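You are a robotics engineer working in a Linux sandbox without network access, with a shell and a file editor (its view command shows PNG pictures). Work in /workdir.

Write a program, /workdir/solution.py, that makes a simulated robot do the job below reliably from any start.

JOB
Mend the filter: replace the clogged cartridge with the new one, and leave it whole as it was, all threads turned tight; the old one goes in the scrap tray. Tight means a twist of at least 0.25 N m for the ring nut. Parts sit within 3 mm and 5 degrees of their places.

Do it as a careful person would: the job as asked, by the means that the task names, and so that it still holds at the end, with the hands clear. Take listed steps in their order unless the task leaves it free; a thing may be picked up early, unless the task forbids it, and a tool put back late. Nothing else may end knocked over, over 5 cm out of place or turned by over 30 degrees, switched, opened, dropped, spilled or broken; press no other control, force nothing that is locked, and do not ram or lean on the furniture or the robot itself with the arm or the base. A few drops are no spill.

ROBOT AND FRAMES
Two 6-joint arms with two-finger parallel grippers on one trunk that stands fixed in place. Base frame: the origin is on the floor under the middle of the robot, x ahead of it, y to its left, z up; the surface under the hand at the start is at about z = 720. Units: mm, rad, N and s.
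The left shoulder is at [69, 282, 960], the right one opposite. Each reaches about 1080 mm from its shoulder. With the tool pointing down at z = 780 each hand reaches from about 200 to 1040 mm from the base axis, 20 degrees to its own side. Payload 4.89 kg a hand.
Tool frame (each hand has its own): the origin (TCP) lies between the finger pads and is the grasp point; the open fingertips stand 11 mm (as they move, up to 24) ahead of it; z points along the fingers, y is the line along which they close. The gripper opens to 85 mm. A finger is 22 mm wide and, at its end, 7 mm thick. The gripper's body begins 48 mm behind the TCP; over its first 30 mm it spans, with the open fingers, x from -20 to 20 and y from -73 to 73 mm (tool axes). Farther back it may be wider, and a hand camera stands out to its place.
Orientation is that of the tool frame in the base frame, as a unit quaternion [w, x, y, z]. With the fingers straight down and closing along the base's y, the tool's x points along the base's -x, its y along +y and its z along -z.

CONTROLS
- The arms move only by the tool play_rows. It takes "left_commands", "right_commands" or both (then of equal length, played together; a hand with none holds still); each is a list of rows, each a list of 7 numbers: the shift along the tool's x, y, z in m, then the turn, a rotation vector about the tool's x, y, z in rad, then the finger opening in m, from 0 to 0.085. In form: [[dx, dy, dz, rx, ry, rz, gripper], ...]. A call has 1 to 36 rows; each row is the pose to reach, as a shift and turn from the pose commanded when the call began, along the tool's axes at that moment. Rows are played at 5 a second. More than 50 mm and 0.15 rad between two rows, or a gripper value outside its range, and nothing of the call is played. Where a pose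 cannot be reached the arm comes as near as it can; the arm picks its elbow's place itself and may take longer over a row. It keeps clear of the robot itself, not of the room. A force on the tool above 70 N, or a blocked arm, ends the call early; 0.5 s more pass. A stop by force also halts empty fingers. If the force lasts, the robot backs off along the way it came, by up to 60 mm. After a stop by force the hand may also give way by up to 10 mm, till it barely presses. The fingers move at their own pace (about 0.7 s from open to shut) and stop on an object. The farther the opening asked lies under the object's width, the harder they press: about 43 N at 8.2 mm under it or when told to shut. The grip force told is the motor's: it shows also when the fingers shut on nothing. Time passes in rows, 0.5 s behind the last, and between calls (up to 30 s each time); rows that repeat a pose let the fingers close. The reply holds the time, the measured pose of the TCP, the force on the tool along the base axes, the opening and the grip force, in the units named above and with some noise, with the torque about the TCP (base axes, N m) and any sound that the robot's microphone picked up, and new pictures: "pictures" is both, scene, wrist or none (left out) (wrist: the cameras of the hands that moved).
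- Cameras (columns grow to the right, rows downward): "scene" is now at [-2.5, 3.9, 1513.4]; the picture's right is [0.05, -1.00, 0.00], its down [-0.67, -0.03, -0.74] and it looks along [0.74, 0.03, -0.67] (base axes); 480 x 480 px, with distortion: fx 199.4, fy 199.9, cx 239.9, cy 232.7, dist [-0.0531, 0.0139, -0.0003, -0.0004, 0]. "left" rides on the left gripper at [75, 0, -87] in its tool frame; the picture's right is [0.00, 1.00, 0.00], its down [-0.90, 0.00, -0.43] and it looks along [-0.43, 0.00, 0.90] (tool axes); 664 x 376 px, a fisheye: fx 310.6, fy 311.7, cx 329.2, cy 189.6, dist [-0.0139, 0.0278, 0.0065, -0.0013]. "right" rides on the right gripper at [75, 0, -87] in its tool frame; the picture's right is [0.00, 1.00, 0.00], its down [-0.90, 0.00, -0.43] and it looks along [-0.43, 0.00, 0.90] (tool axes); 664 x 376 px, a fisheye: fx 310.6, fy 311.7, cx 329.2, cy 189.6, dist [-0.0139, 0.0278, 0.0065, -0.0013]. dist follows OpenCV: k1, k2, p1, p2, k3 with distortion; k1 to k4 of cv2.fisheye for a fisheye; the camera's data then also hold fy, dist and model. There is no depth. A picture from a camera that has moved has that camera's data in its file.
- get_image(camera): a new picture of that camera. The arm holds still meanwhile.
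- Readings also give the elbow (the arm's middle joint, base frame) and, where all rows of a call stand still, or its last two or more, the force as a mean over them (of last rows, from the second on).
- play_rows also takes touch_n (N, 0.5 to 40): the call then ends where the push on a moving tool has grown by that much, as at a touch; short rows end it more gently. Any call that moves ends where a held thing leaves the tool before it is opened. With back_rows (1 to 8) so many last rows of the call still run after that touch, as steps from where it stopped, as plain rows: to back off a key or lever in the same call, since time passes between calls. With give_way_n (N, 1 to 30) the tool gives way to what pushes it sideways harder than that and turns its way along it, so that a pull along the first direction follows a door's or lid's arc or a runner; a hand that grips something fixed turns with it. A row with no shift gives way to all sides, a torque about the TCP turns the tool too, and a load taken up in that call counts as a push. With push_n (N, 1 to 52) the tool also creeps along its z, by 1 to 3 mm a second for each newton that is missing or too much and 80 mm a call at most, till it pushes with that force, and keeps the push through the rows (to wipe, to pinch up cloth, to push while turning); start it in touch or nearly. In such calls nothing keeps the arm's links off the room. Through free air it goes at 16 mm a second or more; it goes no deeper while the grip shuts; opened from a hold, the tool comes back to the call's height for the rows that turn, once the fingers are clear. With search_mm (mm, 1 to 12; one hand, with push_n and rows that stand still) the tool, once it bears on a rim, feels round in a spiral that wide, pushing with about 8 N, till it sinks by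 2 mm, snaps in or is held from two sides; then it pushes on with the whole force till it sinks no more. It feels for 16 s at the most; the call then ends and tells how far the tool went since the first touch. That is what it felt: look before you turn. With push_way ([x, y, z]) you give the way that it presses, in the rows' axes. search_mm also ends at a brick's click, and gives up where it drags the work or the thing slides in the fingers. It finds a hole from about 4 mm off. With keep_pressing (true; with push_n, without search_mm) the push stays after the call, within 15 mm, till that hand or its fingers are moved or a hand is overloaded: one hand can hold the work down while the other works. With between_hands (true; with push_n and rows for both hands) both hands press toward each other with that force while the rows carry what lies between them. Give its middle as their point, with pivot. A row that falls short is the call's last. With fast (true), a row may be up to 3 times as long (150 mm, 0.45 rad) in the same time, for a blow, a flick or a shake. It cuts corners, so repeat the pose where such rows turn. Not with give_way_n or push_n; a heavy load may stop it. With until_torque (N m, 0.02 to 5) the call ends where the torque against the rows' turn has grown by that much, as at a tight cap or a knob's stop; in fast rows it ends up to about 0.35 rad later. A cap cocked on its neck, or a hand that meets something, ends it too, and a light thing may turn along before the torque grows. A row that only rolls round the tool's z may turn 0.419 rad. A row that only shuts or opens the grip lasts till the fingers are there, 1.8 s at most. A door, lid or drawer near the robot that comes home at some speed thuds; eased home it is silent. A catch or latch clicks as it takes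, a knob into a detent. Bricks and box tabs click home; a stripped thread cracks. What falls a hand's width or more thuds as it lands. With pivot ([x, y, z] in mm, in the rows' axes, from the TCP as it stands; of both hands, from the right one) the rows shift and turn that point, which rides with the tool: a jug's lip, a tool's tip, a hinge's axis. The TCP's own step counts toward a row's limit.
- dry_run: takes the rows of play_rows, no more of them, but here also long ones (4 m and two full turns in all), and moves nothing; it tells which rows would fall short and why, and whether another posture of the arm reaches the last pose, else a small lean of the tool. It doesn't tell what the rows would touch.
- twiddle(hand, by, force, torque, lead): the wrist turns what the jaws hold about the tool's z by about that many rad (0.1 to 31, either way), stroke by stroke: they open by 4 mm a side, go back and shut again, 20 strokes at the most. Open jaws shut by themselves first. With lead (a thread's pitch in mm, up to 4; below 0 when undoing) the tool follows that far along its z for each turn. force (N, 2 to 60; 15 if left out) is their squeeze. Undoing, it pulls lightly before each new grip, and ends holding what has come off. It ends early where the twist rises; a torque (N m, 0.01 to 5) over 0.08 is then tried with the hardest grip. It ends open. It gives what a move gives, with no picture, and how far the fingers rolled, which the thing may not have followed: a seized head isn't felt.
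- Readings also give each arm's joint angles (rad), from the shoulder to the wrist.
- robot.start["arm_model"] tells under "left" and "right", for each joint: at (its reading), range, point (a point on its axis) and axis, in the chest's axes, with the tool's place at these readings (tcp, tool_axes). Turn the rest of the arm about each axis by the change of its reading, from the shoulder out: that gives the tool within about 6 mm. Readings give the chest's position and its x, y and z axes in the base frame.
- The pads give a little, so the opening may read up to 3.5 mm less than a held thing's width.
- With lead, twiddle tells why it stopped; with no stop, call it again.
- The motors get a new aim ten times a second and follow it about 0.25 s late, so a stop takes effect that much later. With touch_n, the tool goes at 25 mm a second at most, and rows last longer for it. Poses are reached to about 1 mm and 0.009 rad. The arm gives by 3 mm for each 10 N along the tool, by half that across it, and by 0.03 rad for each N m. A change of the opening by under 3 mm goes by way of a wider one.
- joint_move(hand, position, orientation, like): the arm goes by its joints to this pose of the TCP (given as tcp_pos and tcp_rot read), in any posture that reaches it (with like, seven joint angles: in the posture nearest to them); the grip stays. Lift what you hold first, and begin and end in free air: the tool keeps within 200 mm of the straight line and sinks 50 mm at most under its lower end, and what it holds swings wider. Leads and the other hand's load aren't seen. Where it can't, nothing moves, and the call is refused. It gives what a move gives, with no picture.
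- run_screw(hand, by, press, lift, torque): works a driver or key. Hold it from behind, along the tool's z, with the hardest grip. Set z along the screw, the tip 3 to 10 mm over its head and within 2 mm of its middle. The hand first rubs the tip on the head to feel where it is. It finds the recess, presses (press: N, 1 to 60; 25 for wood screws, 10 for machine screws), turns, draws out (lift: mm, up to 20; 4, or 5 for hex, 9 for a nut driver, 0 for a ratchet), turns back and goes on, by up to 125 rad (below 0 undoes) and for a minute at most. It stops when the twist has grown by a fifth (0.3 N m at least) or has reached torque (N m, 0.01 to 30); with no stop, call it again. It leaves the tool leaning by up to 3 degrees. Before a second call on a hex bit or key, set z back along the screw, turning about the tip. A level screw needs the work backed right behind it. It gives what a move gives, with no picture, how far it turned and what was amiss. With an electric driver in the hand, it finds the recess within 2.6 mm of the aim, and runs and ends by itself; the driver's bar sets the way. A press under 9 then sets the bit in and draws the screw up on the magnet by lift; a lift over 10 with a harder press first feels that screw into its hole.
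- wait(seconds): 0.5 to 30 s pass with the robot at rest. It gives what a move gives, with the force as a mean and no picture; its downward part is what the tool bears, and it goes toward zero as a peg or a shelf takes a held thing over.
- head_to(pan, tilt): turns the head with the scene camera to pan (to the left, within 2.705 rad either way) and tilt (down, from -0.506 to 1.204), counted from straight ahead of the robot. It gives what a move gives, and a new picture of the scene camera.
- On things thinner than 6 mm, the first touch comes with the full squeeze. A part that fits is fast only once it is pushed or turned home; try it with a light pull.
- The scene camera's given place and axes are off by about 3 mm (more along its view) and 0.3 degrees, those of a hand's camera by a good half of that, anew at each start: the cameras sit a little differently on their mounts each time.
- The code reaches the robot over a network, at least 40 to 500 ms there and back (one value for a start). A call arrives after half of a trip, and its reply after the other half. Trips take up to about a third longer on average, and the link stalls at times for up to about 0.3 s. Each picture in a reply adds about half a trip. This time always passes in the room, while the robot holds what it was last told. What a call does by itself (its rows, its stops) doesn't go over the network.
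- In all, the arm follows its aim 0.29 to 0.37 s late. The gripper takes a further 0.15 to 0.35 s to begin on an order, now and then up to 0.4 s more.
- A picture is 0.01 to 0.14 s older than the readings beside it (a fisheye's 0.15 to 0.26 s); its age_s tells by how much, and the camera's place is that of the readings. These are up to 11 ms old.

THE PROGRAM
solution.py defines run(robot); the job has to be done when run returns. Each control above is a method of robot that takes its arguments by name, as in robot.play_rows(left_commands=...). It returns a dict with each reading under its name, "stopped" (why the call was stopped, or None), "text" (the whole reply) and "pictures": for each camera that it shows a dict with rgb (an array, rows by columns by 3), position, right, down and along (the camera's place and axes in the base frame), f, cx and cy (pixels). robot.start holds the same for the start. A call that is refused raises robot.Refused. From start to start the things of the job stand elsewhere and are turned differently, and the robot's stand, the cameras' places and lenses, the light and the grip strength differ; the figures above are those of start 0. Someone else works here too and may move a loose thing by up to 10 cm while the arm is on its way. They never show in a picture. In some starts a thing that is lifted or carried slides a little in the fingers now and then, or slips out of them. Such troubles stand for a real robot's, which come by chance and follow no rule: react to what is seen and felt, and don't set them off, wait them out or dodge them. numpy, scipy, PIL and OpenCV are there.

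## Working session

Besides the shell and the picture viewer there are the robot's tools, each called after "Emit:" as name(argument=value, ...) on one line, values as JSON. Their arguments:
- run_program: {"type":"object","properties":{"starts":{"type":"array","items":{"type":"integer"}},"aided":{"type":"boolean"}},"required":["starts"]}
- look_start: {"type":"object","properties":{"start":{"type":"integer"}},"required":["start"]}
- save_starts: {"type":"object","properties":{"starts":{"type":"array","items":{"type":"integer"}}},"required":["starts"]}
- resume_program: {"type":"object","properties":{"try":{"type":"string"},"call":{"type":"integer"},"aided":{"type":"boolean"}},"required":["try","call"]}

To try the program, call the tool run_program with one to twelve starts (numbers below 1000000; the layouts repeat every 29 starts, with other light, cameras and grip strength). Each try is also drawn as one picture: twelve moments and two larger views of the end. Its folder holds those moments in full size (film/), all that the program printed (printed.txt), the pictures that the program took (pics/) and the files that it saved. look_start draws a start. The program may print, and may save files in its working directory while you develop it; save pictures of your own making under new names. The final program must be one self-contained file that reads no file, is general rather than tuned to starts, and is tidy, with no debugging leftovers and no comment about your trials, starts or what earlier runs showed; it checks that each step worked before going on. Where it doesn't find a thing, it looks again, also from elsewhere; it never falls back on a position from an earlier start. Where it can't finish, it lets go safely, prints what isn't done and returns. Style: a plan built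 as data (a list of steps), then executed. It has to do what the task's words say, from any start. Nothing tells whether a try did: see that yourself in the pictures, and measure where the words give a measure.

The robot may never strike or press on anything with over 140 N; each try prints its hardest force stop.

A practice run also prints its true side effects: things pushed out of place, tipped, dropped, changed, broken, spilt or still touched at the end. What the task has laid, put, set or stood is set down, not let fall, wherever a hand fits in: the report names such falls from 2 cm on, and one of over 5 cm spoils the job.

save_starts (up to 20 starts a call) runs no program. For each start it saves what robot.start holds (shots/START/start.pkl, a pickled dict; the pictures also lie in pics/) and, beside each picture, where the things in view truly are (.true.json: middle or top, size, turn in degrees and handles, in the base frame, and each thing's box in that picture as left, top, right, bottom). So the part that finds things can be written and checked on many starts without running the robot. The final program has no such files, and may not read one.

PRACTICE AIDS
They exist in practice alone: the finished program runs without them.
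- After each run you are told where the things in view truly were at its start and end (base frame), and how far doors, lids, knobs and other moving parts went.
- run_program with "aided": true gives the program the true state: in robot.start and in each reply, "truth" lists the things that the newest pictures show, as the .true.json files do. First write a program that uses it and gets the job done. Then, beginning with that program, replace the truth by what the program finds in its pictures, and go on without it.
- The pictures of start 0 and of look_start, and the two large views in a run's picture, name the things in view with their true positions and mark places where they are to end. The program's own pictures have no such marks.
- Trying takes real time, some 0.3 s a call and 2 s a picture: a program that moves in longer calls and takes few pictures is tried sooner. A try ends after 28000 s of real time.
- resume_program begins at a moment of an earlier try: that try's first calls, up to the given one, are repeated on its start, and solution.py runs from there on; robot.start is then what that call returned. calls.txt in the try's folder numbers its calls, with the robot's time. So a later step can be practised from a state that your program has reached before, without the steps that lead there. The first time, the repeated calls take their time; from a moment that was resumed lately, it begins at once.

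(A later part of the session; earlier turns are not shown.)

```bash
cd /workdir; cat > dev/a1.py <<'E'
import pickle
import numpy as np
from scipy.spatial.transform import Rotation as Rot

UP = np.array([0., 0., 1.])
DOWN = np.diag([-1.0, 1.0, -1.0])
TABLE = 720.
def rz(a): return Rot.from_rotvec([0, 0, a]).as_matrix()
def ry(a): return Rot.from_rotvec([0, a, 0]).as_matrix()
def facing(az=0., slant=0.): return rz(az) @ ry(-slant) @ DOWN
def at(xy, z): return np.array([xy[0], xy[1], z], float)

DATA = []
TRUTH = {}
def note(r, tag):
    names = []
    for t in r.get('truth', []):
        if 'centre' in t: TRUTH[t['name']] = t; names.append(t['name'])
    for cam, pic in r.get('pictures', {}).items():
        DATA.append(dict(tag=tag, cam=cam, pic=pic, truth=r.get('truth'), hands={s: (a.p, a.R, a.opening) for s, a in ARMS.items()}))
    return names
ARMS = {}
JOB = ('ring nut','filter dome','clogged cartridge','new cartridge')

class Arm:
    def __init__(s, robot, side):
        s.robot, s.side = robot, side
        s.read(robot.start); s.grip = min(85., s.opening); ARMS[side] = s
    def read(s, r):
        k = s.side + '_'; s.r = r
        w, x, y, z = r[k+'tcp_rot']
        s.p = np.array(r[k+'tcp_pos'], float); s.R = Rot.from_quat([x, y, z, w]).as_matrix()
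        s.force = np.array(r[k+'force']); s.moment = np.array(r[k+'moment']); s.opening = r[k+'opening']; s.gf = r[k+'grip_force']
    def aim(s):
        if np.linalg.norm(s.force) < 2.5: return s.p
        return s.p - s.R @ (np.array([.15, .15, .3]) * (s.R.T @ s.force))
    def send(s, rows, tag, **kw):
        r = s.robot.play_rows(**{s.side+'_commands': [[float(v) for v in x] for x in rows]}, **kw)
        for a in ARMS.values(): a.read(r)
        extra = r['text'].split('head pan, tilt')[-1].split('\n')[1:]
        az = np.arctan2(-s.R[0,1], s.R[1,1])
        print(f"[{r['time']:.0f}] {s.side[0]} {tag}: p={np.round(s.p,1)} az={az:.3f} F={s.force} M={s.moment} op={s.opening} gf={s.gf} {extra if extra else ''}")
        if r.get('pictures'):
            for n in note(r, tag):
                t = TRUTH[n]
                if n in JOB and np.linalg.norm(np.array(t['centre'])-s.p) < 90:
                    print('       ', n, t['centre'], t['yaw'], t['tilt'], 'in tool', np.round(s.R.T @ (t['centre']-s.p), 1))
        return r
    def go(s, *way, R=None, grip=None, step=40., turn=.14, hold=1, tag='go', **kw):
        p0, R0 = s.aim(), s.R
        rows = []
        if grip is not None and grip != s.grip:
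            s.grip = grip; rows.append((p0, R0))
        p, Q = p0, R0
        for w in way:
            q, S = w if isinstance(w, tuple) else (w, Q if R is None else R)
            q = np.array(q, float); rv = Rot.from_matrix(Q.T @ S).as_rotvec()
            n = max(1, int(np.ceil(max(np.linalg.norm(q-p)/step, np.linalg.norm(rv)/turn) - 1e-6)))
            rows += [(p+(q-p)*i/n, Q @ Rot.from_rotvec(rv*i/n).as_matrix()) for i in range(1, n+1)]
            p, Q = q, S
        rows += [(p, Q)] * (hold if rows else max(1, hold))
        while rows:
            part, rows = rows[:36], rows[36:]
            k = dict(kw)
            if rows: k.pop('pictures', None)
            r = s.send([[*(R0.T @ (q-p0)/1000), *Rot.from_matrix(R0.T @ S).as_rotvec(), s.grip/1000] for q, S in part], tag, **k)
            if r['stopped']: break
            p0, R0 = part[-1]
        return r
    def settle(s, p, R=None, tol=.7, n=2):
        for _ in range(n):
            if np.linalg.norm(s.p-p) > tol: s.go(p, R=R, tag='settle')

SL = np.radians(52); A0, A1 = -0.3, 1.3
def nutpose(c, z, az):
    R = facing(az, SL)
    return at(c, z) - R[:,2]*10, R
def arc(c, z0, z1, a0, a1, step=.13):
    n = int(np.ceil(abs(a1-a0)/step))
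    return [nutpose(c, z0+(z1-z0)*i/n, a0+(a1-a0)*i/n) for i in range(1, n+1)]
def twist(H, c): return H.moment[2] + np.cross((H.p-at(c,0))/1000, H.force)[2]
def azim(H): return np.arctan2(-H.R[0,1], H.R[1,1])
def T(n): return np.array(TRUTH[n]['centre'])
def snap(robot, cam, tag):
    note(robot.get_image(camera=cam), tag)

class Lost(Exception): pass
def held(H, w):
    if abs(H.opening - w) > 3: raise Lost()

def engage(H, c, z, az):
    p, R = nutpose(c, z, az)
    H.go((p - R[:,2]*90 + [0,0,70], R), (p - R[:,2]*35, R), grip=70, pictures='wrist', tag='nut hover')
    H.go(p, R=R, step=12, tag='nut in')
def disengage(H, c):
    H.go(H.p - H.R[:,2]*70, H.p - H.R[:,2]*70 + [0,0,70], grip=70, tag='nut out')

def unscrew(H, c):
    z = 773.
    engage(H, c, z, A1)
    H.go(grip=50, tag='probe', pictures='wrist'); l1 = (H.R[:2,1], H.R[:2,1] @ H.p[:2])
    H.go(*arc(c, z, z, A1, A0), grip=70, tag='back')
    H.go(grip=50, tag='probe', pictures='wrist'); l2 = (H.R[:2,1], H.R[:2,1] @ H.p[:2])
    c = np.linalg.solve([l1[0], l2[0]], [l1[1], l2[1]]); print('axis', c)
    H.go(nutpose(c, z, A0), grip=70)
    for k in range(18):
        rise = (A1-A0)/2/np.pi*2.5
        H.go(*arc(c, z, z+rise, A0, A1), grip=46, tag='undo')
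        z += rise
        if k >= 10:
            z0 = H.p[2]
            H.go(H.p+[0,0,3.5], hold=2, tag='pull')
            if H.p[2]-z0 > 1.8 and H.force[2] > -3:
                H.go(H.p-[0,0,H.p[2]-z0]); break
        H.go(*arc(c, z, z, A1, A0), grip=70, tag='back')
    disengage(H, c)
    return c

def screw(H, c):
    z = 781.
    engage(H, c, z, A1)
    tot = 0
    for k in range(18):
        rise = (A1-A0)/2/np.pi*2.5
        r = H.go(*arc(c, z, z-rise-.3, A1, A0, .13 if tot < 17 else .06), grip=49, tag='do', until_torque=.25)
        tot += A1-azim(H); z = max(773, z-rise)
        if r['stopped']: break
        H.go(*arc(c, z, z, A0, A1), grip=70, tag='back')
    print('turned', tot)
    for k in range(6):
        a = azim(H)
        H.go(*arc(c, z, z, a, a-.06, .02), tag='tight')
        tw = [twist(H, c)]
        for i in range(4):
            H.read(H.robot.wait(seconds=.5)); tw.append(twist(H, c))
        print('twist', np.round(tw, 2))
        if np.mean(tw) > .5: break
    H.go(grip=70, pictures='wrist', tag='done')
    disengage(H, c)

def pick_upright(H, name, depth, width, az=0.):
    R = facing(az)
    for k in range(4):
        p = T(name); top = TRUTH[name]['foot_top_z'][1]
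        H.go((at(p, top+70), R), grip=width+30, pictures='wrist', tag='look '+name)
        if np.linalg.norm(T(name)-p) < 3: break
        print('MOVED', name, p, T(name))
    H.go(at(p, top+25), R=R, pictures='wrist', tag='hover '+name)
    if np.linalg.norm(T(name)-p) > 3: print('MOVED LATE', name, p, T(name)); raise Lost()
    H.go(at(p, top-depth), R=R, step=15)
    H.settle(at(p, top-depth), R, n=1)
    H.go(grip=width-10, pictures='wrist', tag='grip '+name); held(H, width)

def carry(H, w, *way, **kw):
    H.go(*way, pictures='wrist', tag='carry', **kw); held(H, w)

def set_down(H, xy, z, w):
    carry(H, w, at(xy, z+14))
    H.go(at(xy, z-10), touch_n=3, pictures='wrist', tag='touch'); held(H, w)
    H.go(grip=w+25, pictures='wrist', tag='release')

def insert(H, c, z, w, force):
    carry(H, w, at(c, z+16), step=20)
    H.settle(at(c, z+16), DOWN)
    r = H.go(push_n=force, search_mm=4, hold=2, pictures='wrist', tag='insert'); held(H, w)
    print('depth left', H.p[2]-z)

def run(robot):
    try: job(robot)
    except Lost:
        print('LOST')
        for H in ARMS.values():
            if H.p[2] < 990 and H.grip < 40:
                robot.wait(seconds=2)
                H.go(at(H.p, 960), R=DOWN, grip=85, pictures='both', tag='lost')
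        print({n: (TRUTH[n]['centre'], TRUTH[n]['tilt']) for n in JOB if n in TRUTH})
    finally:
        pickle.dump(DATA, open('data.pkl', 'wb'))

def job(robot):
    L, H = Arm(robot, 'left'), Arm(robot, 'right')
    note(robot.start, 'start')
    c = T('filter dome')[:2]
    H.go(at((520, c[1]-170), 1000), R=DOWN, pictures='wrist', tag='survey')
    for x, y in ((450, 330), (450, 200), (580, 200), (580, 330)):
        L.go(at((x, c[1]+y), 940), R=DOWN, pictures='wrist', tag='survey')
    print('new', TRUTH['new cartridge'])
    L.go(at((520, 380), 1000))
    H.go(at(c-[30,0], 900), pictures='wrist', tag='filter')
    c = unscrew(H, c + [1.5, -2])
    H.go((at(c-[0,60], 920), DOWN))
    pick_upright(H, 'filter dome', 24, 40.5)
    park = c + [-140, -120]
    carry(H, 40.5, at(c, 860), step=10); carry(H, 40.5, at(c, 922)); carry(H, 40.5, at(park, 922))
    set_down(H, park, 780, 40.5)
    H.go(at(park, 900), pictures='wrist', tag='parked')
    pick_upright(H, 'clogged cartridge', 17, 28)
    carry(H, 28, at(c, 840), step=5); carry(H, 28, at(c, 880))
    tray = T('scrap tray')
    carry(H, 28, at(tray, 880))
    set_down(H, T('scrap tray'), 776, 28)
    H.go(at(tray, 900), pictures='wrist', tag='scrapped')
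    H.go(at((500, c[1]-300), 950))
    L.go(at(T('new cartridge')-[20,0,0], 900), pictures='wrist', tag='new')
    if TRUTH['new cartridge']['tilt'] > 10: print('lying'); return
    pick_upright(L, 'new cartridge', 17, 28)
    carry(L, 28, at(L.p, 810)); carry(L, 28, at(L.p, 870)); carry(L, 28, at(c, 870))
    insert(L, c, 818, 28, 25)
    L.go(at(c, 900), grip=55, pictures='wrist', tag='inserted')
    L.go(at((520, 380), 1000))
    pick_upright(H, 'filter dome', 24, 40.5)
    carry(H, 40.5, at(H.p, 820)); carry(H, 40.5, at(H.p, 922)); carry(H, 40.5, at(c, 922))
    H.settle(at(c, 922), DOWN, tol=1.2)
    insert(H, c, 830, 40.5, 15)
    H.go(at(c, 900), grip=70, pictures='wrist', tag='domed')
    screw(H, c)
    H.go((at((520, c[1]-200), 950), DOWN), pictures='both', tag='end')
E
cp dev/a1.py solution.py
```

```text
(no output)
```

Emit:
run_program(starts=[0,1,3,4,5,6], aided=true)

```text
start 0: the program ran to its end; ended at 173 s after 53 calls; force stops 0; side effects: none; picture: runs/012_start0/film.png
truly, at the start (base frame, mm): filter dome middle [632.0, 35.0, 812.0], turned -90.0 degrees; new cartridge middle [445.0, 261.0, 754.0], turned -76.0 degrees; ring nut middle [632.0, 35.0, 769.0], turned -90.0 degrees; scrap tray top [557.0, -245.0, 724.0], turned -90.0 degrees; scrap tray middle [557.0, -245.0, 735.0], turned -90.0 degrees; cartridge rack middle [527.0, 275.0, 732.0], turned -123.0 degrees; brass stem middle [532.0, -450.0, 759.0], turned -90.0 degrees; brass stem middle [482.0, -450.0, 759.0], turned -90.0 degrees; air coupling middle [582.0, -450.0, 757.0], turned -90.0 degrees; brass stem middle [432.0, -450.0, 759.0], turned -90.0 degrees; brass stem middle [532.0, -500.0, 759.0], turned -90.0 degrees; exhaust silencer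 middle [582.0, -500.0, 758.0], turned -90.0 degrees; brass stem middle [482.0, -500.0, 759.0], turned -90.0 degrees; stem rack middle [507.0, -475.0, 733.0], turned -90.0 degrees; yellow lead plug middle [494.0, 569.0, 727.0], turned -146.0 degrees; brass stem middle [432.0, -500.0, 759.0], turned -90.0 degrees
truly, at the end (base frame, mm): filter dome middle [632.0, 35.0, 812.0], turned -88.0 degrees; new cartridge middle [445.0, 261.0, 754.0], turned -76.0 degrees; ring nut middle [632.0, 35.0, 777.0], turned 27.0 degrees; scrap tray top [557.0, -245.0, 724.0], turned -90.0 degrees; filter leaflet middle [846.0, -59.0, 853.0], turned -83.0 degrees; cartridge rack middle [527.0, 275.0, 732.0], turned -123.0 degrees; yellow lead plug middle [494.0, 569.0, 727.0], turned -146.0 degrees; black hose plug middle [444.0, 569.0, 727.0], turned -146.0 degrees; blue hose plug middle [394.0, 569.0, 727.0], turned -146.0 degrees; scrap tray middle [557.0, -245.0, 735.0], turned -90.0 degrees
7 -0.16 -0.07] op=55.5 gf=35.8 
[128] r pull: p=[629.8  27.9 786.2] az=1.299 F=[-0.4 -0.4 -8.3] M=[-0.01 -0.33  0.01] op=55.5 gf=35.1 
[132] r back: p=[625.8  36.7 788.1] az=-0.302 F=[0.6 0.2 0.3] M=[ 0.   -0.03 -0.03] op=70.6 gf=0.1 
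[136] r undo: p=[629.7  28.2 788.9] az=1.304 F=[2.4 3.8 6.2] M=[ 0.02  0.1  -0.03] op=55.4 gf=38.8 
[138] r pull: p=[629.8  28.3 789.6] az=1.301 F=[ 0.1 -0.6 -0.5] M=[ 0.02  0.   -0.03] op=55.4 gf=39.1 
[142] r back: p=[624.4  38.  788.4] az=-0.301 F=[-0.6  0.4  0.2] M=[-0.01  0.03 -0.01] op=70.6 gf=0.0 
[146] r undo: p=[629.5  27.2 788.8] az=1.300 F=[3.1 0.7 4.2] M=[ 0.    0.03 -0.05] op=56.1 gf=39.3 
[148] r pull: p=[629.3  27.4 791.6] az=1.303 F=[ 0.  -0.2  0.1] M=[-0.02 -0.08  0.01] op=56.1 gf=39.6 
[149] r go: p=[629.4  27.2 788.7] az=1.300 F=[0.7 0.7 0.1] M=[ 0.02  0.06 -0.01] op=56.1 gf=38.9 
[151] r nut out: p=[616.6 -28.1 902.5] az=1.300 F=[-0.2  0.1 -0.3] M=[-0.01  0.    0.  ] op=70.0 gf=0.1 
[155] r go: p=[630.7 -22.8 919.3] az=0.004 F=[-0.9  0.3 -0.1] M=[ 0.01  0.02 -0.01] op=70.0 gf=0.1 
[156] r look filter dome: p=[632.1  35.2 923.6] az=-0.004 F=[ 0.5 -0.1 -0.4] M=[-0.05 -0.01 -0.02] op=70.0 gf=0.0 
[158] r hover filter dome: p=[633.8  33.4 878.9] az=0.004 F=[-0.3  0.6  0.6] M=[-0.02  0.05  0.03] op=70.0 gf=0.2 
        filter dome [632.0, 35.0, 812.0] -90.0 0 in tool [ 2.1  1.3 66.9]
[160] r go: p=[631.3  36.2 830. ] az=-0.002 F=[ 0.   1.1 -0.4] M=[ 0.01  0.02 -0.02] op=70.0 gf=0.1 
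[161] r settle: p=[632.3  35.  830. ] az=-0.004 F=[0.2 0.6 0.7] M=[-0.02 -0.04  0.02] op=70.0 gf=0.0 
[163] r grip filter dome: p=[632.2  35.  830.1] az=-0.004 F=[-0.7 -0.4  0.9] M=[0.04 0.04 0.01] op=39.9 gf=35.9 
        filter dome [632.0, 35.0, 812.0] -90.0 0 in tool [ 0.1 -0.  18.1]
        ring nut [632.0, 35.0, 777.0] 27.0 0 in tool [-0.1 -0.1 53.1]
[166] r carry: p=[632.   34.5 862.2] az=-0.004 F=[0.6 0.6 1.8] M=[-0.03 -0.04 -0.01] op=39.2 gf=40.6 
        filter dome [632.0, 35.0, 812.0] -90.0 0 in tool [-0.3  0.4 50.2]
        ring nut [632.0, 35.0, 777.0] 27.0 0 in tool [-0.5  0.3 85.2]
[167] r carry: p=[631.4  36.5 911.2] az=-0.004 F=[-0.2  0.1  0.4] M=[0.   0.   0.01] op=28.8 gf=0.1 ['stopped in row 3 (right hand): the held thing left the tool; the commanded pose is now the measured one']
LOST
[172] r lost: p=[632.5  35.7 960.2] az=-0.004 F=[-0.2  0.6  0. ] M=[ 0.02 -0.01 -0.01] op=85.1 gf=0.1 
{'ring nut': ([632.0, 35.0, 777.0], 0), 'filter dome': ([632.0, 35.0, 812.0], 0), 'new cartridge': ([445.0, 261.0, 754.0], 0)}

start 1: the program ran to its end; ended at 372 s after 152 calls; force stops 0; side effects: none; picture: runs/012_start1/film.png
truly, at the start (base frame, mm): filter dome middle [632.0, 85.0, 812.0], turned -90.0 degrees; new cartridge middle [444.0, 285.0, 754.0], turned 171.0 degrees; ring nut middle [632.0, 85.0, 769.0], turned -90.0 degrees; scrap tray top [557.0, -195.0, 724.0], turned -90.0 degrees; scrap tray middle [557.0, -195.0, 735.0], turned -90.0 degrees; cartridge rack middle [461.0, 352.0, 732.0], turned -59.0 degrees; brass stem middle [532.0, -400.0, 759.0], turned -90.0 degrees; air coupling middle [582.0, -400.0, 757.0], turned -90.0 degrees; brass stem middle [482.0, -400.0, 759.0], turned -90.0 degrees; filter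 leaflet middle [795.0, 129.0, 853.0], turned -86.0 degrees; brass stem middle [432.0, -400.0, 759.0], turned -90.0 degrees; yellow lead plug middle [494.0, 619.0, 727.0], turned -146.0 degrees; exhaust silencer middle [582.0, -450.0, 758.0], turned -90.0 degrees; brass stem middle [532.0, -450.0, 759.0], turned -90.0 degrees; brass stem middle [482.0, -450.0, 759.0], turned -90.0 degrees; stem rack middle [507.0, -425.0, 733.0], turned -90.0 degrees
truly, at the end (base frame, mm): filter dome middle [632.0, 85.0, 812.0], turned -90.0 degrees; new cartridge middle [632.0, 85.0, 801.0], turned 170.0 degrees; ring nut middle [632.0, 85.0, 769.0], turned -78.0 degrees; clogged cartridge middle [557.0, -194.0, 758.0], turned -90.0 degrees; scrap tray top [557.0, -195.0, 724.0], turned -90.0 degrees; scrap tray middle [557.0, -195.0, 735.0], turned -90.0 degrees; cartridge rack middle [461.0, 352.0, 732.0], turned -59.0 degrees; brass stem middle [532.0, -400.0, 759.0], turned -90.0 degrees; brass stem middle [482.0, -400.0, 759.0], turned -90.0 degrees; air coupling middle [582.0, -400.0, 757.0], turned -90.0 degrees; brass stem middle [432.0, -400.0, 759.0], turned -90.0 degrees; yellow lead plug middle [494.0, 619.0, 727.0], turned -146.0 degrees; black hose plug middle [444.0, 619.0, 727.0], turned -146.0 degrees; stem rack middle [507.0, -425.0, 733.0], turned -90.0 degrees; filter leaflet middle [795.0, 129.0, 853.0], turned -86.0 degrees; blue hose plug middle [394.0, 619.0, 727.0], turned -146.0 degrees
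.1 782.9] az=1.304 F=[ 0.2  0.8 -0.3] M=[-0.02  0.    0.01] op=70.1 gf=0.2 
[295] r do: p=[623.9  87.6 782.6] az=-0.302 F=[-2.9  2.7  4.1] M=[-0.06  0.05 -0.02] op=56.2 gf=12.4 
[300] r back: p=[630.   78.2 782.2] az=1.296 F=[ 0.8  0.3 -1. ] M=[-0.01 -0.01  0.  ] op=70.5 gf=0.1 
[304] r do: p=[625.2  87.  781.4] az=-0.297 F=[ 5.1  1.2 -0.2] M=[ 0.26 -0.09  0.  ] op=56.0 gf=12.5 
[308] r back: p=[630.   77.3 781.2] az=1.302 F=[-0.1  0.5  0.5] M=[-0.04  0.03 -0.04] op=70.5 gf=0.1 
[312] r do: p=[624.6  87.2 780.2] az=-0.307 F=[-1.1 -3.1 -0.1] M=[ 0.14  0.   -0.02] op=56.2 gf=12.7 
[316] r back: p=[628.7  76.5 780.6] az=1.302 F=[ 0.6  0.1 -0.3] M=[0.01 0.   0.06] op=70.3 gf=0.0 
[321] r do: p=[624.3  87.4 779.8] az=-0.295 F=[-1.2 -1.  -0.3] M=[ 0.04 -0.02 -0.04] op=55.7 gf=12.3 
[326] r back: p=[630.4  77.8 780.8] az=1.299 F=[ 0.1  0.1 -0.6] M=[0.01 0.   0.02] op=70.4 gf=0.0 
[332] r do: p=[625.2  85.1 780.1] az=-0.016 F=[ 3.5 -0.3  1.6] M=[ 0.2  -0.01 -0.15] op=55.6 gf=11.8 ['stopped in row 25 (right hand): the torque grew by the amount asked; the commanded pose is now the measured one']
turned 18.92239075384115
[334] r tight: p=[625.   85.4 780.2] az=-0.054 F=[ 2.8 -1.4  2.5] M=[ 0.14 -0.01  0.44] op=55.6 gf=11.8 
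twist [0.45 0.39 0.22 0.26 0.13]
[339] r tight: p=[623.7  86.  779.7] az=-0.116 F=[2.2 4.2 3.4] M=[ 0.07 -0.09  0.41] op=56.0 gf=12.7 
twist [0.37 0.4  0.17 0.2  0.25]
[345] r tight: p=[625.2  86.3 779.5] az=-0.174 F=[ 1.1 -1.5  0.6] M=[ 0.09 -0.01  0.49] op=56.0 gf=12.9 
twist [0.5  0.25 0.29 0.21 0.27]
[351] r tight: p=[624.7  86.8 779.5] az=-0.242 F=[ 2.  -1.3  0.5] M=[ 0.1  -0.11  0.11] op=56.0 gf=13.4 
twist [ 0.12 -0.18 -0.22  0.15  0.35]
[356] r tight: p=[624.8  87.1 779.5] az=-0.304 F=[2.6 1.1 0.7] M=[ 0.12 -0.11  0.24] op=55.6 gf=11.8 
twist [ 0.23  0.11 -0.03 -0.02  0.04]
[362] r tight: p=[623.8  87.9 779.5] az=-0.361 F=[-3.  -1.5  0.6] M=[ 0.07 -0.03  0.21] op=54.7 gf=10.8 
twist [0.23 0.21 0.12 0.18 0.13]
[368] r done: p=[624.9  88.1 779.5] az=-0.372 F=[ 0.  -0.3 -0.5] M=[-0.01  0.   -0.02] op=70.7 gf=0.0 
        filter dome [632.0, 85.0, 812.0] -90.0 0 in tool [-30.4  -0.3 -13.9]
        new cartridge [632.0, 85.0, 801.0] 170.0 0 in tool [-21.7  -0.3  -7.1]
        ring nut [632.0, 85.0, 769.0] -78.0 0 in tool [ 3.5 -0.3 12.6]
[369] r nut out: p=[571.9 106.3 892.2] az=-0.371 F=[-0.6  0.6  0.2] M=[ 0.   -0.01  0.01] op=70.6 gf=0.1 
[372] r end: p=[ 523.2 -112.7  951. ] az=0.006 F=[-0.5  0.   0.4] M=[-0.01 -0.01 -0.01] op=70.9 gf=0.0

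start 3: the program ran to its end; ended at 369 s after 137 calls; force stops 0; side effects: none; picture: runs/012_start3/film.png
truly, at the start (base frame, mm): filter dome middle [632.0, 85.0, 812.0], turned -90.0 degrees; new cartridge middle [692.0, 206.0, 754.0], turned -10.0 degrees; ring nut middle [632.0, 85.0, 769.0], turned -90.0 degrees; scrap tray top [557.0, -195.0, 724.0], turned -90.0 degrees; cartridge rack middle [567.0, 355.0, 732.0], turned -90.0 degrees; scrap tray middle [557.0, -195.0, 735.0], turned -90.0 degrees; filter leaflet middle [864.0, -2.0, 853.0], turned -90.0 degrees; air coupling middle [582.0, -400.0, 757.0], turned -90.0 degrees; brass stem middle [532.0, -400.0, 759.0], turned -90.0 degrees; exhaust silencer middle [582.0, -450.0, 758.0], turned -90.0 degrees; brass stem middle [482.0, -400.0, 759.0], turned -90.0 degrees; brass stem middle [532.0, -450.0, 759.0], turned -90.0 degrees; brass stem middle [432.0, -400.0, 759.0], turned -90.0 degrees; yellow lead plug middle [494.0, 619.0, 727.0], turned -146.0 degrees; stem rack middle [507.0, -425.0, 733.0], turned -90.0 degrees; brass stem middle [482.0, -450.0, 759.0], turned -90.0 degrees
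truly, at the end (base frame, mm): filter dome middle [632.0, 85.0, 812.0], turned -91.0 degrees; new cartridge middle [632.0, 85.0, 801.0], turned -11.0 degrees; ring nut middle [632.0, 85.0, 769.0], turned -83.0 degrees; clogged cartridge middle [556.0, -195.0, 758.0], turned -90.0 degrees; scrap tray top [557.0, -195.0, 724.0], turned -90.0 degrees; scrap tray middle [557.0, -195.0, 735.0], turned -90.0 degrees; cartridge rack middle [567.0, 355.0, 732.0], turned -90.0 degrees; brass stem middle [532.0, -400.0, 759.0], turned -90.0 degrees; brass stem middle [482.0, -400.0, 759.0], turned -90.0 degrees; air coupling middle [582.0, -400.0, 757.0], turned -90.0 degrees; brass stem middle [432.0, -400.0, 759.0], turned -90.0 degrees; yellow lead plug middle [494.0, 619.0, 727.0], turned -146.0 degrees; black hose plug middle [444.0, 619.0, 727.0], turned -146.0 degrees; stem rack middle [507.0, -425.0, 733.0], turned -90.0 degrees; filter leaflet middle [864.0, -2.0, 853.0], turned -90.0 degrees; blue hose plug middle [394.0, 619.0, 727.0], turned -146.0 degrees
5.1 gf=32.2 
[287] r back: p=[629.3  78.3 784.1] az=1.301 F=[ 0.3  0.3 -0.5] M=[ 0.04  0.03 -0.03] op=70.5 gf=0.0 
[291] r do: p=[624.6  87.1 783.9] az=-0.296 F=[0.9 5.5 2. ] M=[0.01 0.05 0.07] op=55.8 gf=32.7 
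[296] r back: p=[629.5  77.1 783.1] az=1.301 F=[-0.3 -1.  -0.9] M=[ 0.03 -0.01  0.01] op=70.6 gf=0.1 
[301] r do: p=[624.   87.5 782.7] az=-0.304 F=[0.6 0.  2.6] M=[-0.04  0.02  0.04] op=55.6 gf=32.5 
[305] r back: p=[629.9  78.1 783.6] az=1.304 F=[1.2 0.4 0.1] M=[0.03 0.02 0.01] op=70.1 gf=0.1 
[309] r do: p=[624.8  87.1 782.2] az=-0.295 F=[2.  0.3 2.5] M=[0.05 0.04 0.05] op=56.2 gf=32.4 
[313] r back: p=[629.4  77.5 781.1] az=1.295 F=[ 0.6 -0.3  0.1] M=[ 0.05 -0.02  0.01] op=69.9 gf=0.1 
[318] r do: p=[624.4  87.5 780.7] az=-0.303 F=[ 2.2 -0.1 -0.6] M=[ 0.34  0.02 -0.01] op=55.8 gf=36.5 
[322] r back: p=[629.8  76.5 782.5] az=1.301 F=[ 0.3  0.5 -0.1] M=[-0.04  0.03 -0.02] op=70.0 gf=0.1 
[326] r do: p=[623.5  87.6 780.9] az=-0.298 F=[-3.9 -1.9  2.9] M=[0.28 0.15 0.  ] op=55.9 gf=33.0 
[331] r back: p=[629.5  77.2 781.2] az=1.301 F=[ 0.7  0.6 -0.8] M=[ 0.01 -0.02  0.  ] op=70.0 gf=0.0 
[335] r do: p=[623.8  87.5 780.8] az=-0.301 F=[-3.9  0.7  4.7] M=[-0.14  0.17 -0.03] op=55.8 gf=36.8 
[339] r back: p=[629.5  77.9 779.7] az=1.298 F=[-0.6 -0.2 -0.3] M=[ 0.02  0.02 -0.02] op=70.1 gf=0.1 
[346] r do: p=[624.   85.8 779.7] az=-0.086 F=[0.4 1.4 0.1] M=[ 0.13  0.01 -0.36] op=55.9 gf=36.9 ['stopped in row 27 (right hand): the torque grew by the amount asked; the commanded pose is now the measured one']
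turned 18.98866274463078
[347] r tight: p=[624.1  86.  779.7] az=-0.115 F=[-1.5 -0.9 -0.3] M=[-0.19 -0.2   0.44] op=55.9 gf=36.2 
twist [0.45 0.3  0.25 0.31 0.26]
[353] r tight: p=[624.1  86.2 779.6] az=-0.173 F=[ 0.2 -2.2  4.5] M=[-0.1  -0.03  0.82] op=55.9 gf=36.4 
twist [0.84 0.4  0.57 0.37 0.26]
[359] r tight: p=[624.3  86.6 779.6] az=-0.222 F=[ 0.3 -3.2  1.3] M=[ 0.23 -0.02  1.01] op=55.9 gf=36.6 
twist [1.03 1.01 0.51 0.38 0.38]
[364] r done: p=[624.6  87.  779.5] az=-0.247 F=[-0.7  0.3  0.6] M=[ 0.   -0.04  0.01] op=70.3 gf=0.0 
        filter dome [632.0, 85.0, 812.0] -91.0 0 in tool [-30.3  -0.1 -14.1]
        new cartridge [632.0, 85.0, 801.0] -11.0 0 in tool [-21.6  -0.1  -7.3]
        ring nut [632.0, 85.0, 769.0] -83.0 0 in tool [ 3.5 -0.1 12.5]
[366] r nut out: p=[571.4 101.4 891.4] az=-0.247 F=[-0.3  0.3  0.1] M=[0. 0. 0.] op=70.3 gf=0.0 
[368] r end: p=[ 519.6 -115.1  951.4] az=-0.004 F=[ 0.  -0.4 -1.6] M=[-0.01  0.02  0.  ] op=70.3 gf=0.1

start 4: the program ran to its end; ended at 392 s after 138 calls; force stops 0; side effects: none; picture: runs/012_start4/film.png
truly, at the start (base frame, mm): filter dome middle [632.0, 85.0, 812.0], turned -90.0 degrees; new cartridge middle [485.0, 425.0, 754.0], turned -165.0 degrees; ring nut middle [632.0, 85.0, 769.0], turned -90.0 degrees; scrap tray top [557.0, -195.0, 724.0], turned -90.0 degrees; cartridge rack middle [567.0, 355.0, 732.0], turned -90.0 degrees; scrap tray middle [557.0, -195.0, 735.0], turned -90.0 degrees; yellow lead plug middle [494.0, 619.0, 727.0], turned -146.0 degrees; black hose plug middle [444.0, 619.0, 727.0], turned -146.0 degrees; brass stem middle [532.0, -400.0, 759.0], turned -90.0 degrees; air coupling middle [582.0, -400.0, 757.0], turned -90.0 degrees; blue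 hose plug middle [394.0, 619.0, 727.0], turned -146.0 degrees; brass stem middle [482.0, -400.0, 759.0], turned -90.0 degrees
truly, at the end (base frame, mm): filter dome middle [632.0, 85.0, 812.0], turned -89.0 degrees; new cartridge middle [632.0, 85.0, 801.0], turned -165.0 degrees; ring nut middle [632.0, 85.0, 769.0], turned -78.0 degrees; clogged cartridge middle [556.0, -196.0, 758.0], turned -90.0 degrees; scrap tray top [557.0, -195.0, 724.0], turned -90.0 degrees; scrap tray middle [557.0, -195.0, 735.0], turned -90.0 degrees; cartridge rack middle [567.0, 355.0, 732.0], turned -90.0 degrees; brass stem middle [532.0, -400.0, 759.0], turned -90.0 degrees; brass stem middle [482.0, -400.0, 759.0], turned -90.0 degrees; air coupling middle [582.0, -400.0, 757.0], turned -90.0 degrees; brass stem middle [432.0, -400.0, 759.0], turned -90.0 degrees; yellow lead plug middle [494.0, 619.0, 727.0], turned -146.0 degrees; black hose plug middle [444.0, 619.0, 727.0], turned -146.0 degrees; stem rack middle [507.0, -425.0, 733.0], turned -90.0 degrees; brass stem middle [532.0, -450.0, 759.0], turned -90.0 degrees; blue hose plug middle [394.0, 619.0, 727.0], turned -146.0 degrees
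[630.1  76.9 783.6] az=1.295 F=[ 0.3 -0.1 -0.3] M=[-0.01  0.01  0.01] op=70.4 gf=0.1 
[310] r do: p=[624.1  87.4 783.1] az=-0.294 F=[-0.8 -2.7 -0.4] M=[-0.01  0.01 -0.03] op=55.1 gf=25.8 
[315] r back: p=[629.7  77.5 784.3] az=1.300 F=[-0.2 -0.7 -0.1] M=[ 0.02  0.03 -0.01] op=70.8 gf=0.2 
[319] r do: p=[624.6  87.5 783.8] az=-0.298 F=[-3.3 -2.3  4. ] M=[-0.04  0.09  0.05] op=55.9 gf=26.2 
[324] r back: p=[630.5  77.3 781.5] az=1.295 F=[-0.5  0.5  0.8] M=[ 0.   -0.01  0.01] op=70.9 gf=0.1 
[328] r do: p=[624.3  87.4 781. ] az=-0.297 F=[-2.9 -0.2 -1.2] M=[ 0.24  0.06 -0.02] op=55.7 gf=25.8 
[332] r back: p=[628.   77.7 783.8] az=1.302 F=[ 0.3  0.4 -0.2] M=[ 0.01  0.01 -0.01] op=70.2 gf=0.0 
[337] r do: p=[624.   87.3 783.4] az=-0.303 F=[-5.2 -0.7  6.5] M=[ 0.3  -0.11  0.04] op=55.8 gf=25.5 
[341] r back: p=[629.9  77.4 781.5] az=1.300 F=[-0.5 -0.4  0.3] M=[-0.01 -0.02  0.01] op=69.9 gf=0.1 
[345] r do: p=[624.2  87.3 780.1] az=-0.303 F=[3.1 3.3 3.8] M=[0.25 0.04 0.03] op=56.1 gf=26.2 
[350] r back: p=[629.6  77.5 780.8] az=1.306 F=[-0.8  0.2  0.1] M=[ 0.01  0.01 -0.03] op=69.9 gf=0.0 
[355] r do: p=[624.3  87.4 780.1] az=-0.305 F=[-2.2 -4.3  1.7] M=[-0.03  0.03  0.01] op=56.0 gf=26.4 
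[360] r back: p=[629.9  77.6 779.8] az=1.299 F=[ 0.5  0.2 -0.3] M=[-0.02  0.    0.05] op=70.1 gf=0.0 
[366] r do: p=[624.7  85.1 779.5] az=-0.035 F=[ 0.7 -0.3  1.7] M=[ 0.08 -0.07 -0.29] op=55.9 gf=26.4 ['stopped in row 26 (right hand): the torque grew by the amount asked; the commanded pose is now the measured one']
turned 18.93800219935215
[368] r tight: p=[624.7  85.4 779.4] az=-0.067 F=[-1.3 -3.9 -0.3] M=[ 0.29 -0.12  0.46] op=55.9 gf=26.0 
twist [ 0.49  0.5   0.13 -0.03  0.36]
[374] r tight: p=[624.7  86.  779.3] az=-0.124 F=[ 3.  -2.7 -0.7] M=[0.14 0.07 0.69] op=55.9 gf=25.9 
twist [0.71 0.39 0.36 0.33 0.67]
[381] r tight: p=[624.8  86.4 779.3] az=-0.175 F=[ 3.3 -1.4  0. ] M=[ 0.09 -0.13  0.71] op=55.9 gf=26.3 
twist [0.72 0.73 0.71 0.3  0.5 ]
[387] r done: p=[623.6  86.3 779.5] az=-0.204 F=[ 0.2 -0.3 -0.4] M=[0.   0.02 0.  ] op=70.1 gf=0.0 
        filter dome [632.0, 85.0, 812.0] -89.0 0 in tool [-30.8   0.3 -13.5]
        new cartridge [632.0, 85.0, 801.0] -165.0 0 in tool [-22.1   0.4  -6.6]
        ring nut [632.0, 85.0, 769.0] -78.0 0 in tool [ 3.   0.5 13.2]
[389] r nut out: p=[569.6  99.1 892. ] az=-0.204 F=[ 0.1 -0.3 -0.4] M=[-0.01  0.05  0.01] op=70.1 gf=0.1 
[391] r end: p=[ 519.1 -118.7  951.9] az=0.002 F=[-0.1  0.6 -0.3] M=[ 0.02 -0.01  0.02] op=70.1 gf=0.0

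start 5: the program ran to its end; ended at 387 s after 150 calls; force stops 0; side effects: none; picture: runs/012_start5/film.png
truly, at the start (base frame, mm): filter dome middle [632.0, 35.0, 812.0], turned -90.0 degrees; new cartridge middle [610.0, 208.0, 754.0], turned 90.0 degrees; ring nut middle [632.0, 35.0, 769.0], turned -90.0 degrees; scrap tray top [557.0, -245.0, 724.0], turned -90.0 degrees; scrap tray middle [557.0, -245.0, 735.0], turned -90.0 degrees; cartridge rack middle [567.0, 305.0, 732.0], turned -90.0 degrees; filter leaflet middle [794.0, -68.0, 853.0], turned -96.0 degrees
truly, at the end (base frame, mm): filter dome middle [632.0, 35.0, 812.0], turned -94.0 degrees; new cartridge middle [632.0, 35.0, 801.0], turned 90.0 degrees; ring nut middle [632.0, 35.0, 769.0], turned -81.0 degrees; clogged cartridge middle [557.0, -245.0, 758.0], turned -90.0 degrees; scrap tray top [557.0, -245.0, 724.0], turned -90.0 degrees; scrap tray middle [557.0, -245.0, 735.0], turned -90.0 degrees; cartridge rack middle [567.0, 305.0, 732.0], turned -90.0 degrees; filter leaflet middle [794.0, -68.0, 853.0], turned -96.0 degrees; yellow lead plug middle [494.0, 569.0, 727.0], turned -146.0 degrees; black hose plug middle [444.0, 569.0, 727.0], turned -146.0 degrees; brass stem middle [532.0, -450.0, 759.0], turned -90.0 degrees; brass stem middle [482.0, -450.0, 759.0], turned -90.0 degrees; air coupling middle [582.0, -450.0, 757.0], turned -90.0 degrees; blue hose plug middle [394.0, 569.0, 727.0], turned -146.0 degrees; brass stem middle [432.0, -450.0, 759.0], turned -90.0 degrees; stem rack middle [507.0, -475.0, 733.0], turned -90.0 degrees
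.5 782.3] az=1.303 F=[ 0.3  0.7 -0.7] M=[0.01 0.04 0.  ] op=70.5 gf=0.0 
[310] r do: p=[624.8  37.2 781.7] az=-0.302 F=[ 2.7  0.2 -0.4] M=[-0.03  0.    0.03] op=55.9 gf=15.8 
[314] r back: p=[629.2  27.4 781.5] az=1.298 F=[-0.1 -0.7  0.1] M=[0.02 0.01 0.02] op=70.1 gf=0.1 
[318] r do: p=[624.5  37.2 781.1] az=-0.300 F=[-0.6 -2.1  0.2] M=[ 0.27 -0.08  0.  ] op=56.0 gf=15.3 
[322] r back: p=[629.8  27.8 781.5] az=1.294 F=[ 0.2  0.3 -0.6] M=[0.03 0.02 0.01] op=70.5 gf=0.1 
[327] r do: p=[625.   37.1 780.6] az=-0.292 F=[ 3.1  2.  -0.5] M=[ 0.25 -0.08  0.02] op=55.6 gf=15.2 
[331] r back: p=[629.9  27.6 780.8] az=1.294 F=[ 0.6 -0.1 -0.4] M=[-0.01  0.01  0.01] op=70.0 gf=0.0 
[335] r do: p=[624.9  37.1 779.7] az=-0.301 F=[1.9 1.7 1.6] M=[ 0.26 -0.02  0.07] op=55.8 gf=15.0 
[340] r back: p=[629.7  27.9 780.7] az=1.306 F=[ 1.3  0.6 -0.4] M=[-0.04  0.03  0.02] op=70.3 gf=0.2 
[346] r do: p=[625.1  34.9 779.3] az=0.008 F=[1.8 1.7 0.2] M=[-0.05 -0.06 -0.31] op=54.6 gf=15.0 ['stopped in row 25 (right hand): the torque grew by the amount asked; the commanded pose is now the measured one']
turned 18.891559959699144
[347] r tight: p=[624.4  35.3 779.2] az=-0.027 F=[ 3.2 -1.   0.4] M=[-0.01 -0.09  0.46] op=54.9 gf=15.6 
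twist [ 0.47  0.5   0.35  0.48 -0.08]
[353] r tight: p=[625.   35.4 779.3] az=-0.084 F=[ 3.  -1.4 -0.4] M=[ 0.1  -0.08  0.54] op=55.6 gf=16.1 
twist [ 0.55  0.33  0.01 -0.1   0.02]
[359] r tight: p=[624.1  36.2 779.4] az=-0.142 F=[ 2.1 -1.9  0.1] M=[-0.18  0.09  0.47] op=55.6 gf=16.3 
twist [0.48 0.57 0.34 0.48 0.21]
[365] r tight: p=[624.9  36.5 779.4] az=-0.202 F=[ 1.3 -1.8 -0.7] M=[ 0.21 -0.04  0.5 ] op=56.0 gf=16.7 
twist [0.51 0.3  0.29 0.21 0.34]
[371] r tight: p=[623.8  37.2 779.8] az=-0.265 F=[ 0.2 -1.9  0.7] M=[ 0.09 -0.02  0.45] op=56.0 gf=17.2 
twist [ 0.47  0.46  0.3  -0.14  0.37]
[377] r tight: p=[623.6  37.8 779.8] az=-0.333 F=[-1.7 -0.2  0. ] M=[0.   0.07 0.22] op=55.4 gf=16.1 
twist [ 0.23 -0.24  0.06 -0.03  0.17]
[383] r done: p=[624.1  37.9 780.4] az=-0.342 F=[ 0.2 -0.2 -0.8] M=[ 0.01 -0.02  0.01] op=70.2 gf=0.0 
        filter dome [632.0, 35.0, 812.0] -94.0 0 in tool [-30.1  -0.  -12.8]
        new cartridge [632.0, 35.0, 801.0] 90.0 0 in tool [-21.4  -0.1  -6. ]
        ring nut [632.0, 35.0, 769.0] -81.0 0 in tool [ 3.8 -0.1 13.6]
[384] r nut out: p=[570.2  56.1 893.5] az=-0.341 F=[ 0.7 -0.4  0.2] M=[-0.01  0.    0.03] op=70.2 gf=0.0 
[387] r end: p=[ 521.  -164.4  950.7] az=0.000 F=[0.  0.3 0.4] M=[ 0.02 -0.02 -0.01] op=70.2 gf=0.0

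start 6: the program ran to its end; ended at 402 s after 146 calls; force stops 0; side effects: none; picture: runs/012_start6/film.png
truly, at the start (base frame, mm): filter dome middle [632.0, 85.0, 812.0], turned -90.0 degrees; new cartridge middle [479.0, 370.0, 754.0], turned -158.0 degrees; ring nut middle [632.0, 85.0, 769.0], turned -90.0 degrees; scrap tray top [557.0, -195.0, 724.0], turned -90.0 degrees; cartridge rack middle [567.0, 355.0, 732.0], turned -90.0 degrees; scrap tray middle [557.0, -195.0, 735.0], turned -90.0 degrees; filter leaflet middle [869.0, 167.0, 853.0], turned -89.0 degrees; air coupling middle [582.0, -400.0, 757.0], turned -90.0 degrees; brass stem middle [532.0, -400.0, 759.0], turned -90.0 degrees; brass stem middle [482.0, -400.0, 759.0], turned -90.0 degrees; exhaust silencer middle [582.0, -450.0, 758.0], turned -90.0 degrees
truly, at the end (base frame, mm): filter dome middle [632.0, 85.0, 812.0], turned -89.0 degrees; new cartridge middle [632.0, 86.0, 801.0], turned -160.0 degrees; ring nut middle [632.0, 85.0, 769.0], turned -87.0 degrees; clogged cartridge middle [556.0, -194.0, 758.0], turned -90.0 degrees; scrap tray top [557.0, -195.0, 724.0], turned -90.0 degrees; scrap tray middle [557.0, -195.0, 735.0], turned -90.0 degrees; cartridge rack middle [567.0, 355.0, 732.0], turned -90.0 degrees; brass stem middle [532.0, -400.0, 759.0], turned -90.0 degrees; brass stem middle [482.0, -400.0, 759.0], turned -90.0 degrees; air coupling middle [582.0, -400.0, 757.0], turned -90.0 degrees; brass stem middle [432.0, -400.0, 759.0], turned -90.0 degrees; yellow lead plug middle [494.0, 619.0, 727.0], turned -146.0 degrees; black hose plug middle [444.0, 619.0, 727.0], turned -146.0 degrees; stem rack middle [507.0, -425.0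, 733.0], turned -90.0 degrees; blue hose plug middle [394.0, 619.0, 727.0], turned -146.0 degrees; brass stem middle [532.0, -450.0, 759.0], turned -90.0 degrees
-0.03] op=70.6 gf=0.1 
[321] r do: p=[624.1  87.4 783.2] az=-0.300 F=[-0.9  0.9  1.3] M=[0.31 0.09 0.07] op=56.0 gf=41.2 
[325] r back: p=[629.1  76.7 781.9] az=1.301 F=[-0.1 -0.2  0.2] M=[ 0.03 -0.01  0.03] op=70.0 gf=0.1 
[329] r do: p=[623.3  87.9 781.5] az=-0.303 F=[-4.4 -1.1  0.4] M=[0.02 0.06 0.  ] op=55.8 gf=40.9 
[334] r back: p=[630.5  76.3 783.2] az=1.304 F=[ 0.3  0.1 -0.7] M=[ 0.02  0.   -0.03] op=70.3 gf=0.0 
[338] r do: p=[623.6  87.5 782.7] az=-0.298 F=[-3.4  0.8  4.1] M=[ 0.15  0.08 -0.01] op=55.7 gf=40.5 
[342] r back: p=[629.8  77.  780. ] az=1.297 F=[0.9 0.1 0.1] M=[ 0.02 -0.03 -0.03] op=69.7 gf=0.1 
[347] r do: p=[624.   87.7 779.7] az=-0.302 F=[-1.1  1.   0.5] M=[ 0.1  -0.13  0.04] op=55.9 gf=41.2 
[351] r back: p=[630.7  77.1 781.8] az=1.300 F=[ 0.   0.  -0.4] M=[0.   0.04 0.02] op=70.8 gf=0.0 
[355] r do: p=[624.5  87.1 781.3] az=-0.298 F=[5.8 4.5 0.9] M=[-0.03  0.01  0.1 ] op=54.9 gf=33.4 
[360] r back: p=[631.5  77.4 779.2] az=1.300 F=[-0.4 -0.3 -0.1] M=[ 0.01 -0.01 -0.01] op=70.4 gf=0.1 
[366] r do: p=[625.1  84.5 778.8] az=0.058 F=[0.1 0.5 1.4] M=[-0.03 -0.15 -0.28] op=54.7 gf=32.0 ['stopped in row 24 (right hand): the torque grew by the amount asked; the commanded pose is now the measured one']
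turned 18.845367418348992
[368] r tight: p=[625.1  84.8 778.9] az=0.022 F=[-1.7 -1.4 -2. ] M=[ 0.06 -0.09  0.51] op=54.7 gf=32.8 
twist [0.52 0.29 0.17 0.36 0.25]
[374] r tight: p=[624.7  85.2 778.8] az=-0.028 F=[ 1.9 -1.3  0.3] M=[0.35 0.   0.71] op=54.7 gf=32.3 
twist [0.72 0.55 0.34 0.17 0.15]
[380] r tight: p=[624.6  85.6 778.9] az=-0.085 F=[ 0.2 -2.9 -0.1] M=[-0.02  0.11  0.85] op=54.7 gf=31.8 
twist [ 0.87  0.97  0.54  0.58 -0.77]
[386] r tight: p=[624.6  86.2 779. ] az=-0.140 F=[ 1.4  0.6 -0.5] M=[0.   0.14 0.98] op=55.5 gf=32.5 
twist [ 0.97  0.61 -0.3   0.92 -0.54]
[392] r tight: p=[623.9  86.6 779.2] az=-0.194 F=[ 2.4 -4.  -1.3] M=[ 0.08 -0.07  1.19] op=55.5 gf=33.2 
twist [ 1.22  0.9   1.13 -0.35 -0.39]
[398] r done: p=[622.8  87.6 780.1] az=-0.232 F=[-0.2 -0.9  0.6] M=[-0.03 -0.02  0.  ] op=70.7 gf=0.0 
        filter dome [632.0, 85.0, 812.0] -89.0 0 in tool [-31.   -0.6 -12.1]
        new cartridge [632.0, 86.0, 801.0] -160.0 2 in tool [-22.2   0.5  -5.5]
        ring nut [632.0, 85.0, 769.0] -87.0 0 in tool [ 2.9 -0.4 14.4]
[399] r nut out: p=[569.6  99.6 891.1] az=-0.232 F=[ 0.7 -0.6 -0.9] M=[ 0.03  0.   -0.01] op=70.7 gf=0.0 
[402] r end: p=[ 519.6 -115.9  953.9] az=0.002 F=[0.8 0.3 0.1] M=[0.   0.02 0.01] op=70.7 gf=0.0
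```

```bash
cd /workdir; ls runs; grep -l 'LOST\|MOVED' runs/01[2-9]*/printed.txt
```

```text
003_start2
003_start21
004_start2
005_start2
006_start2
007_start2
008_start2
009_start2
010_start2
011_start2
012_start0
012_start1
012_start3
012_start4
012_start5
012_start6
runs/012_start0/printed.txt
```

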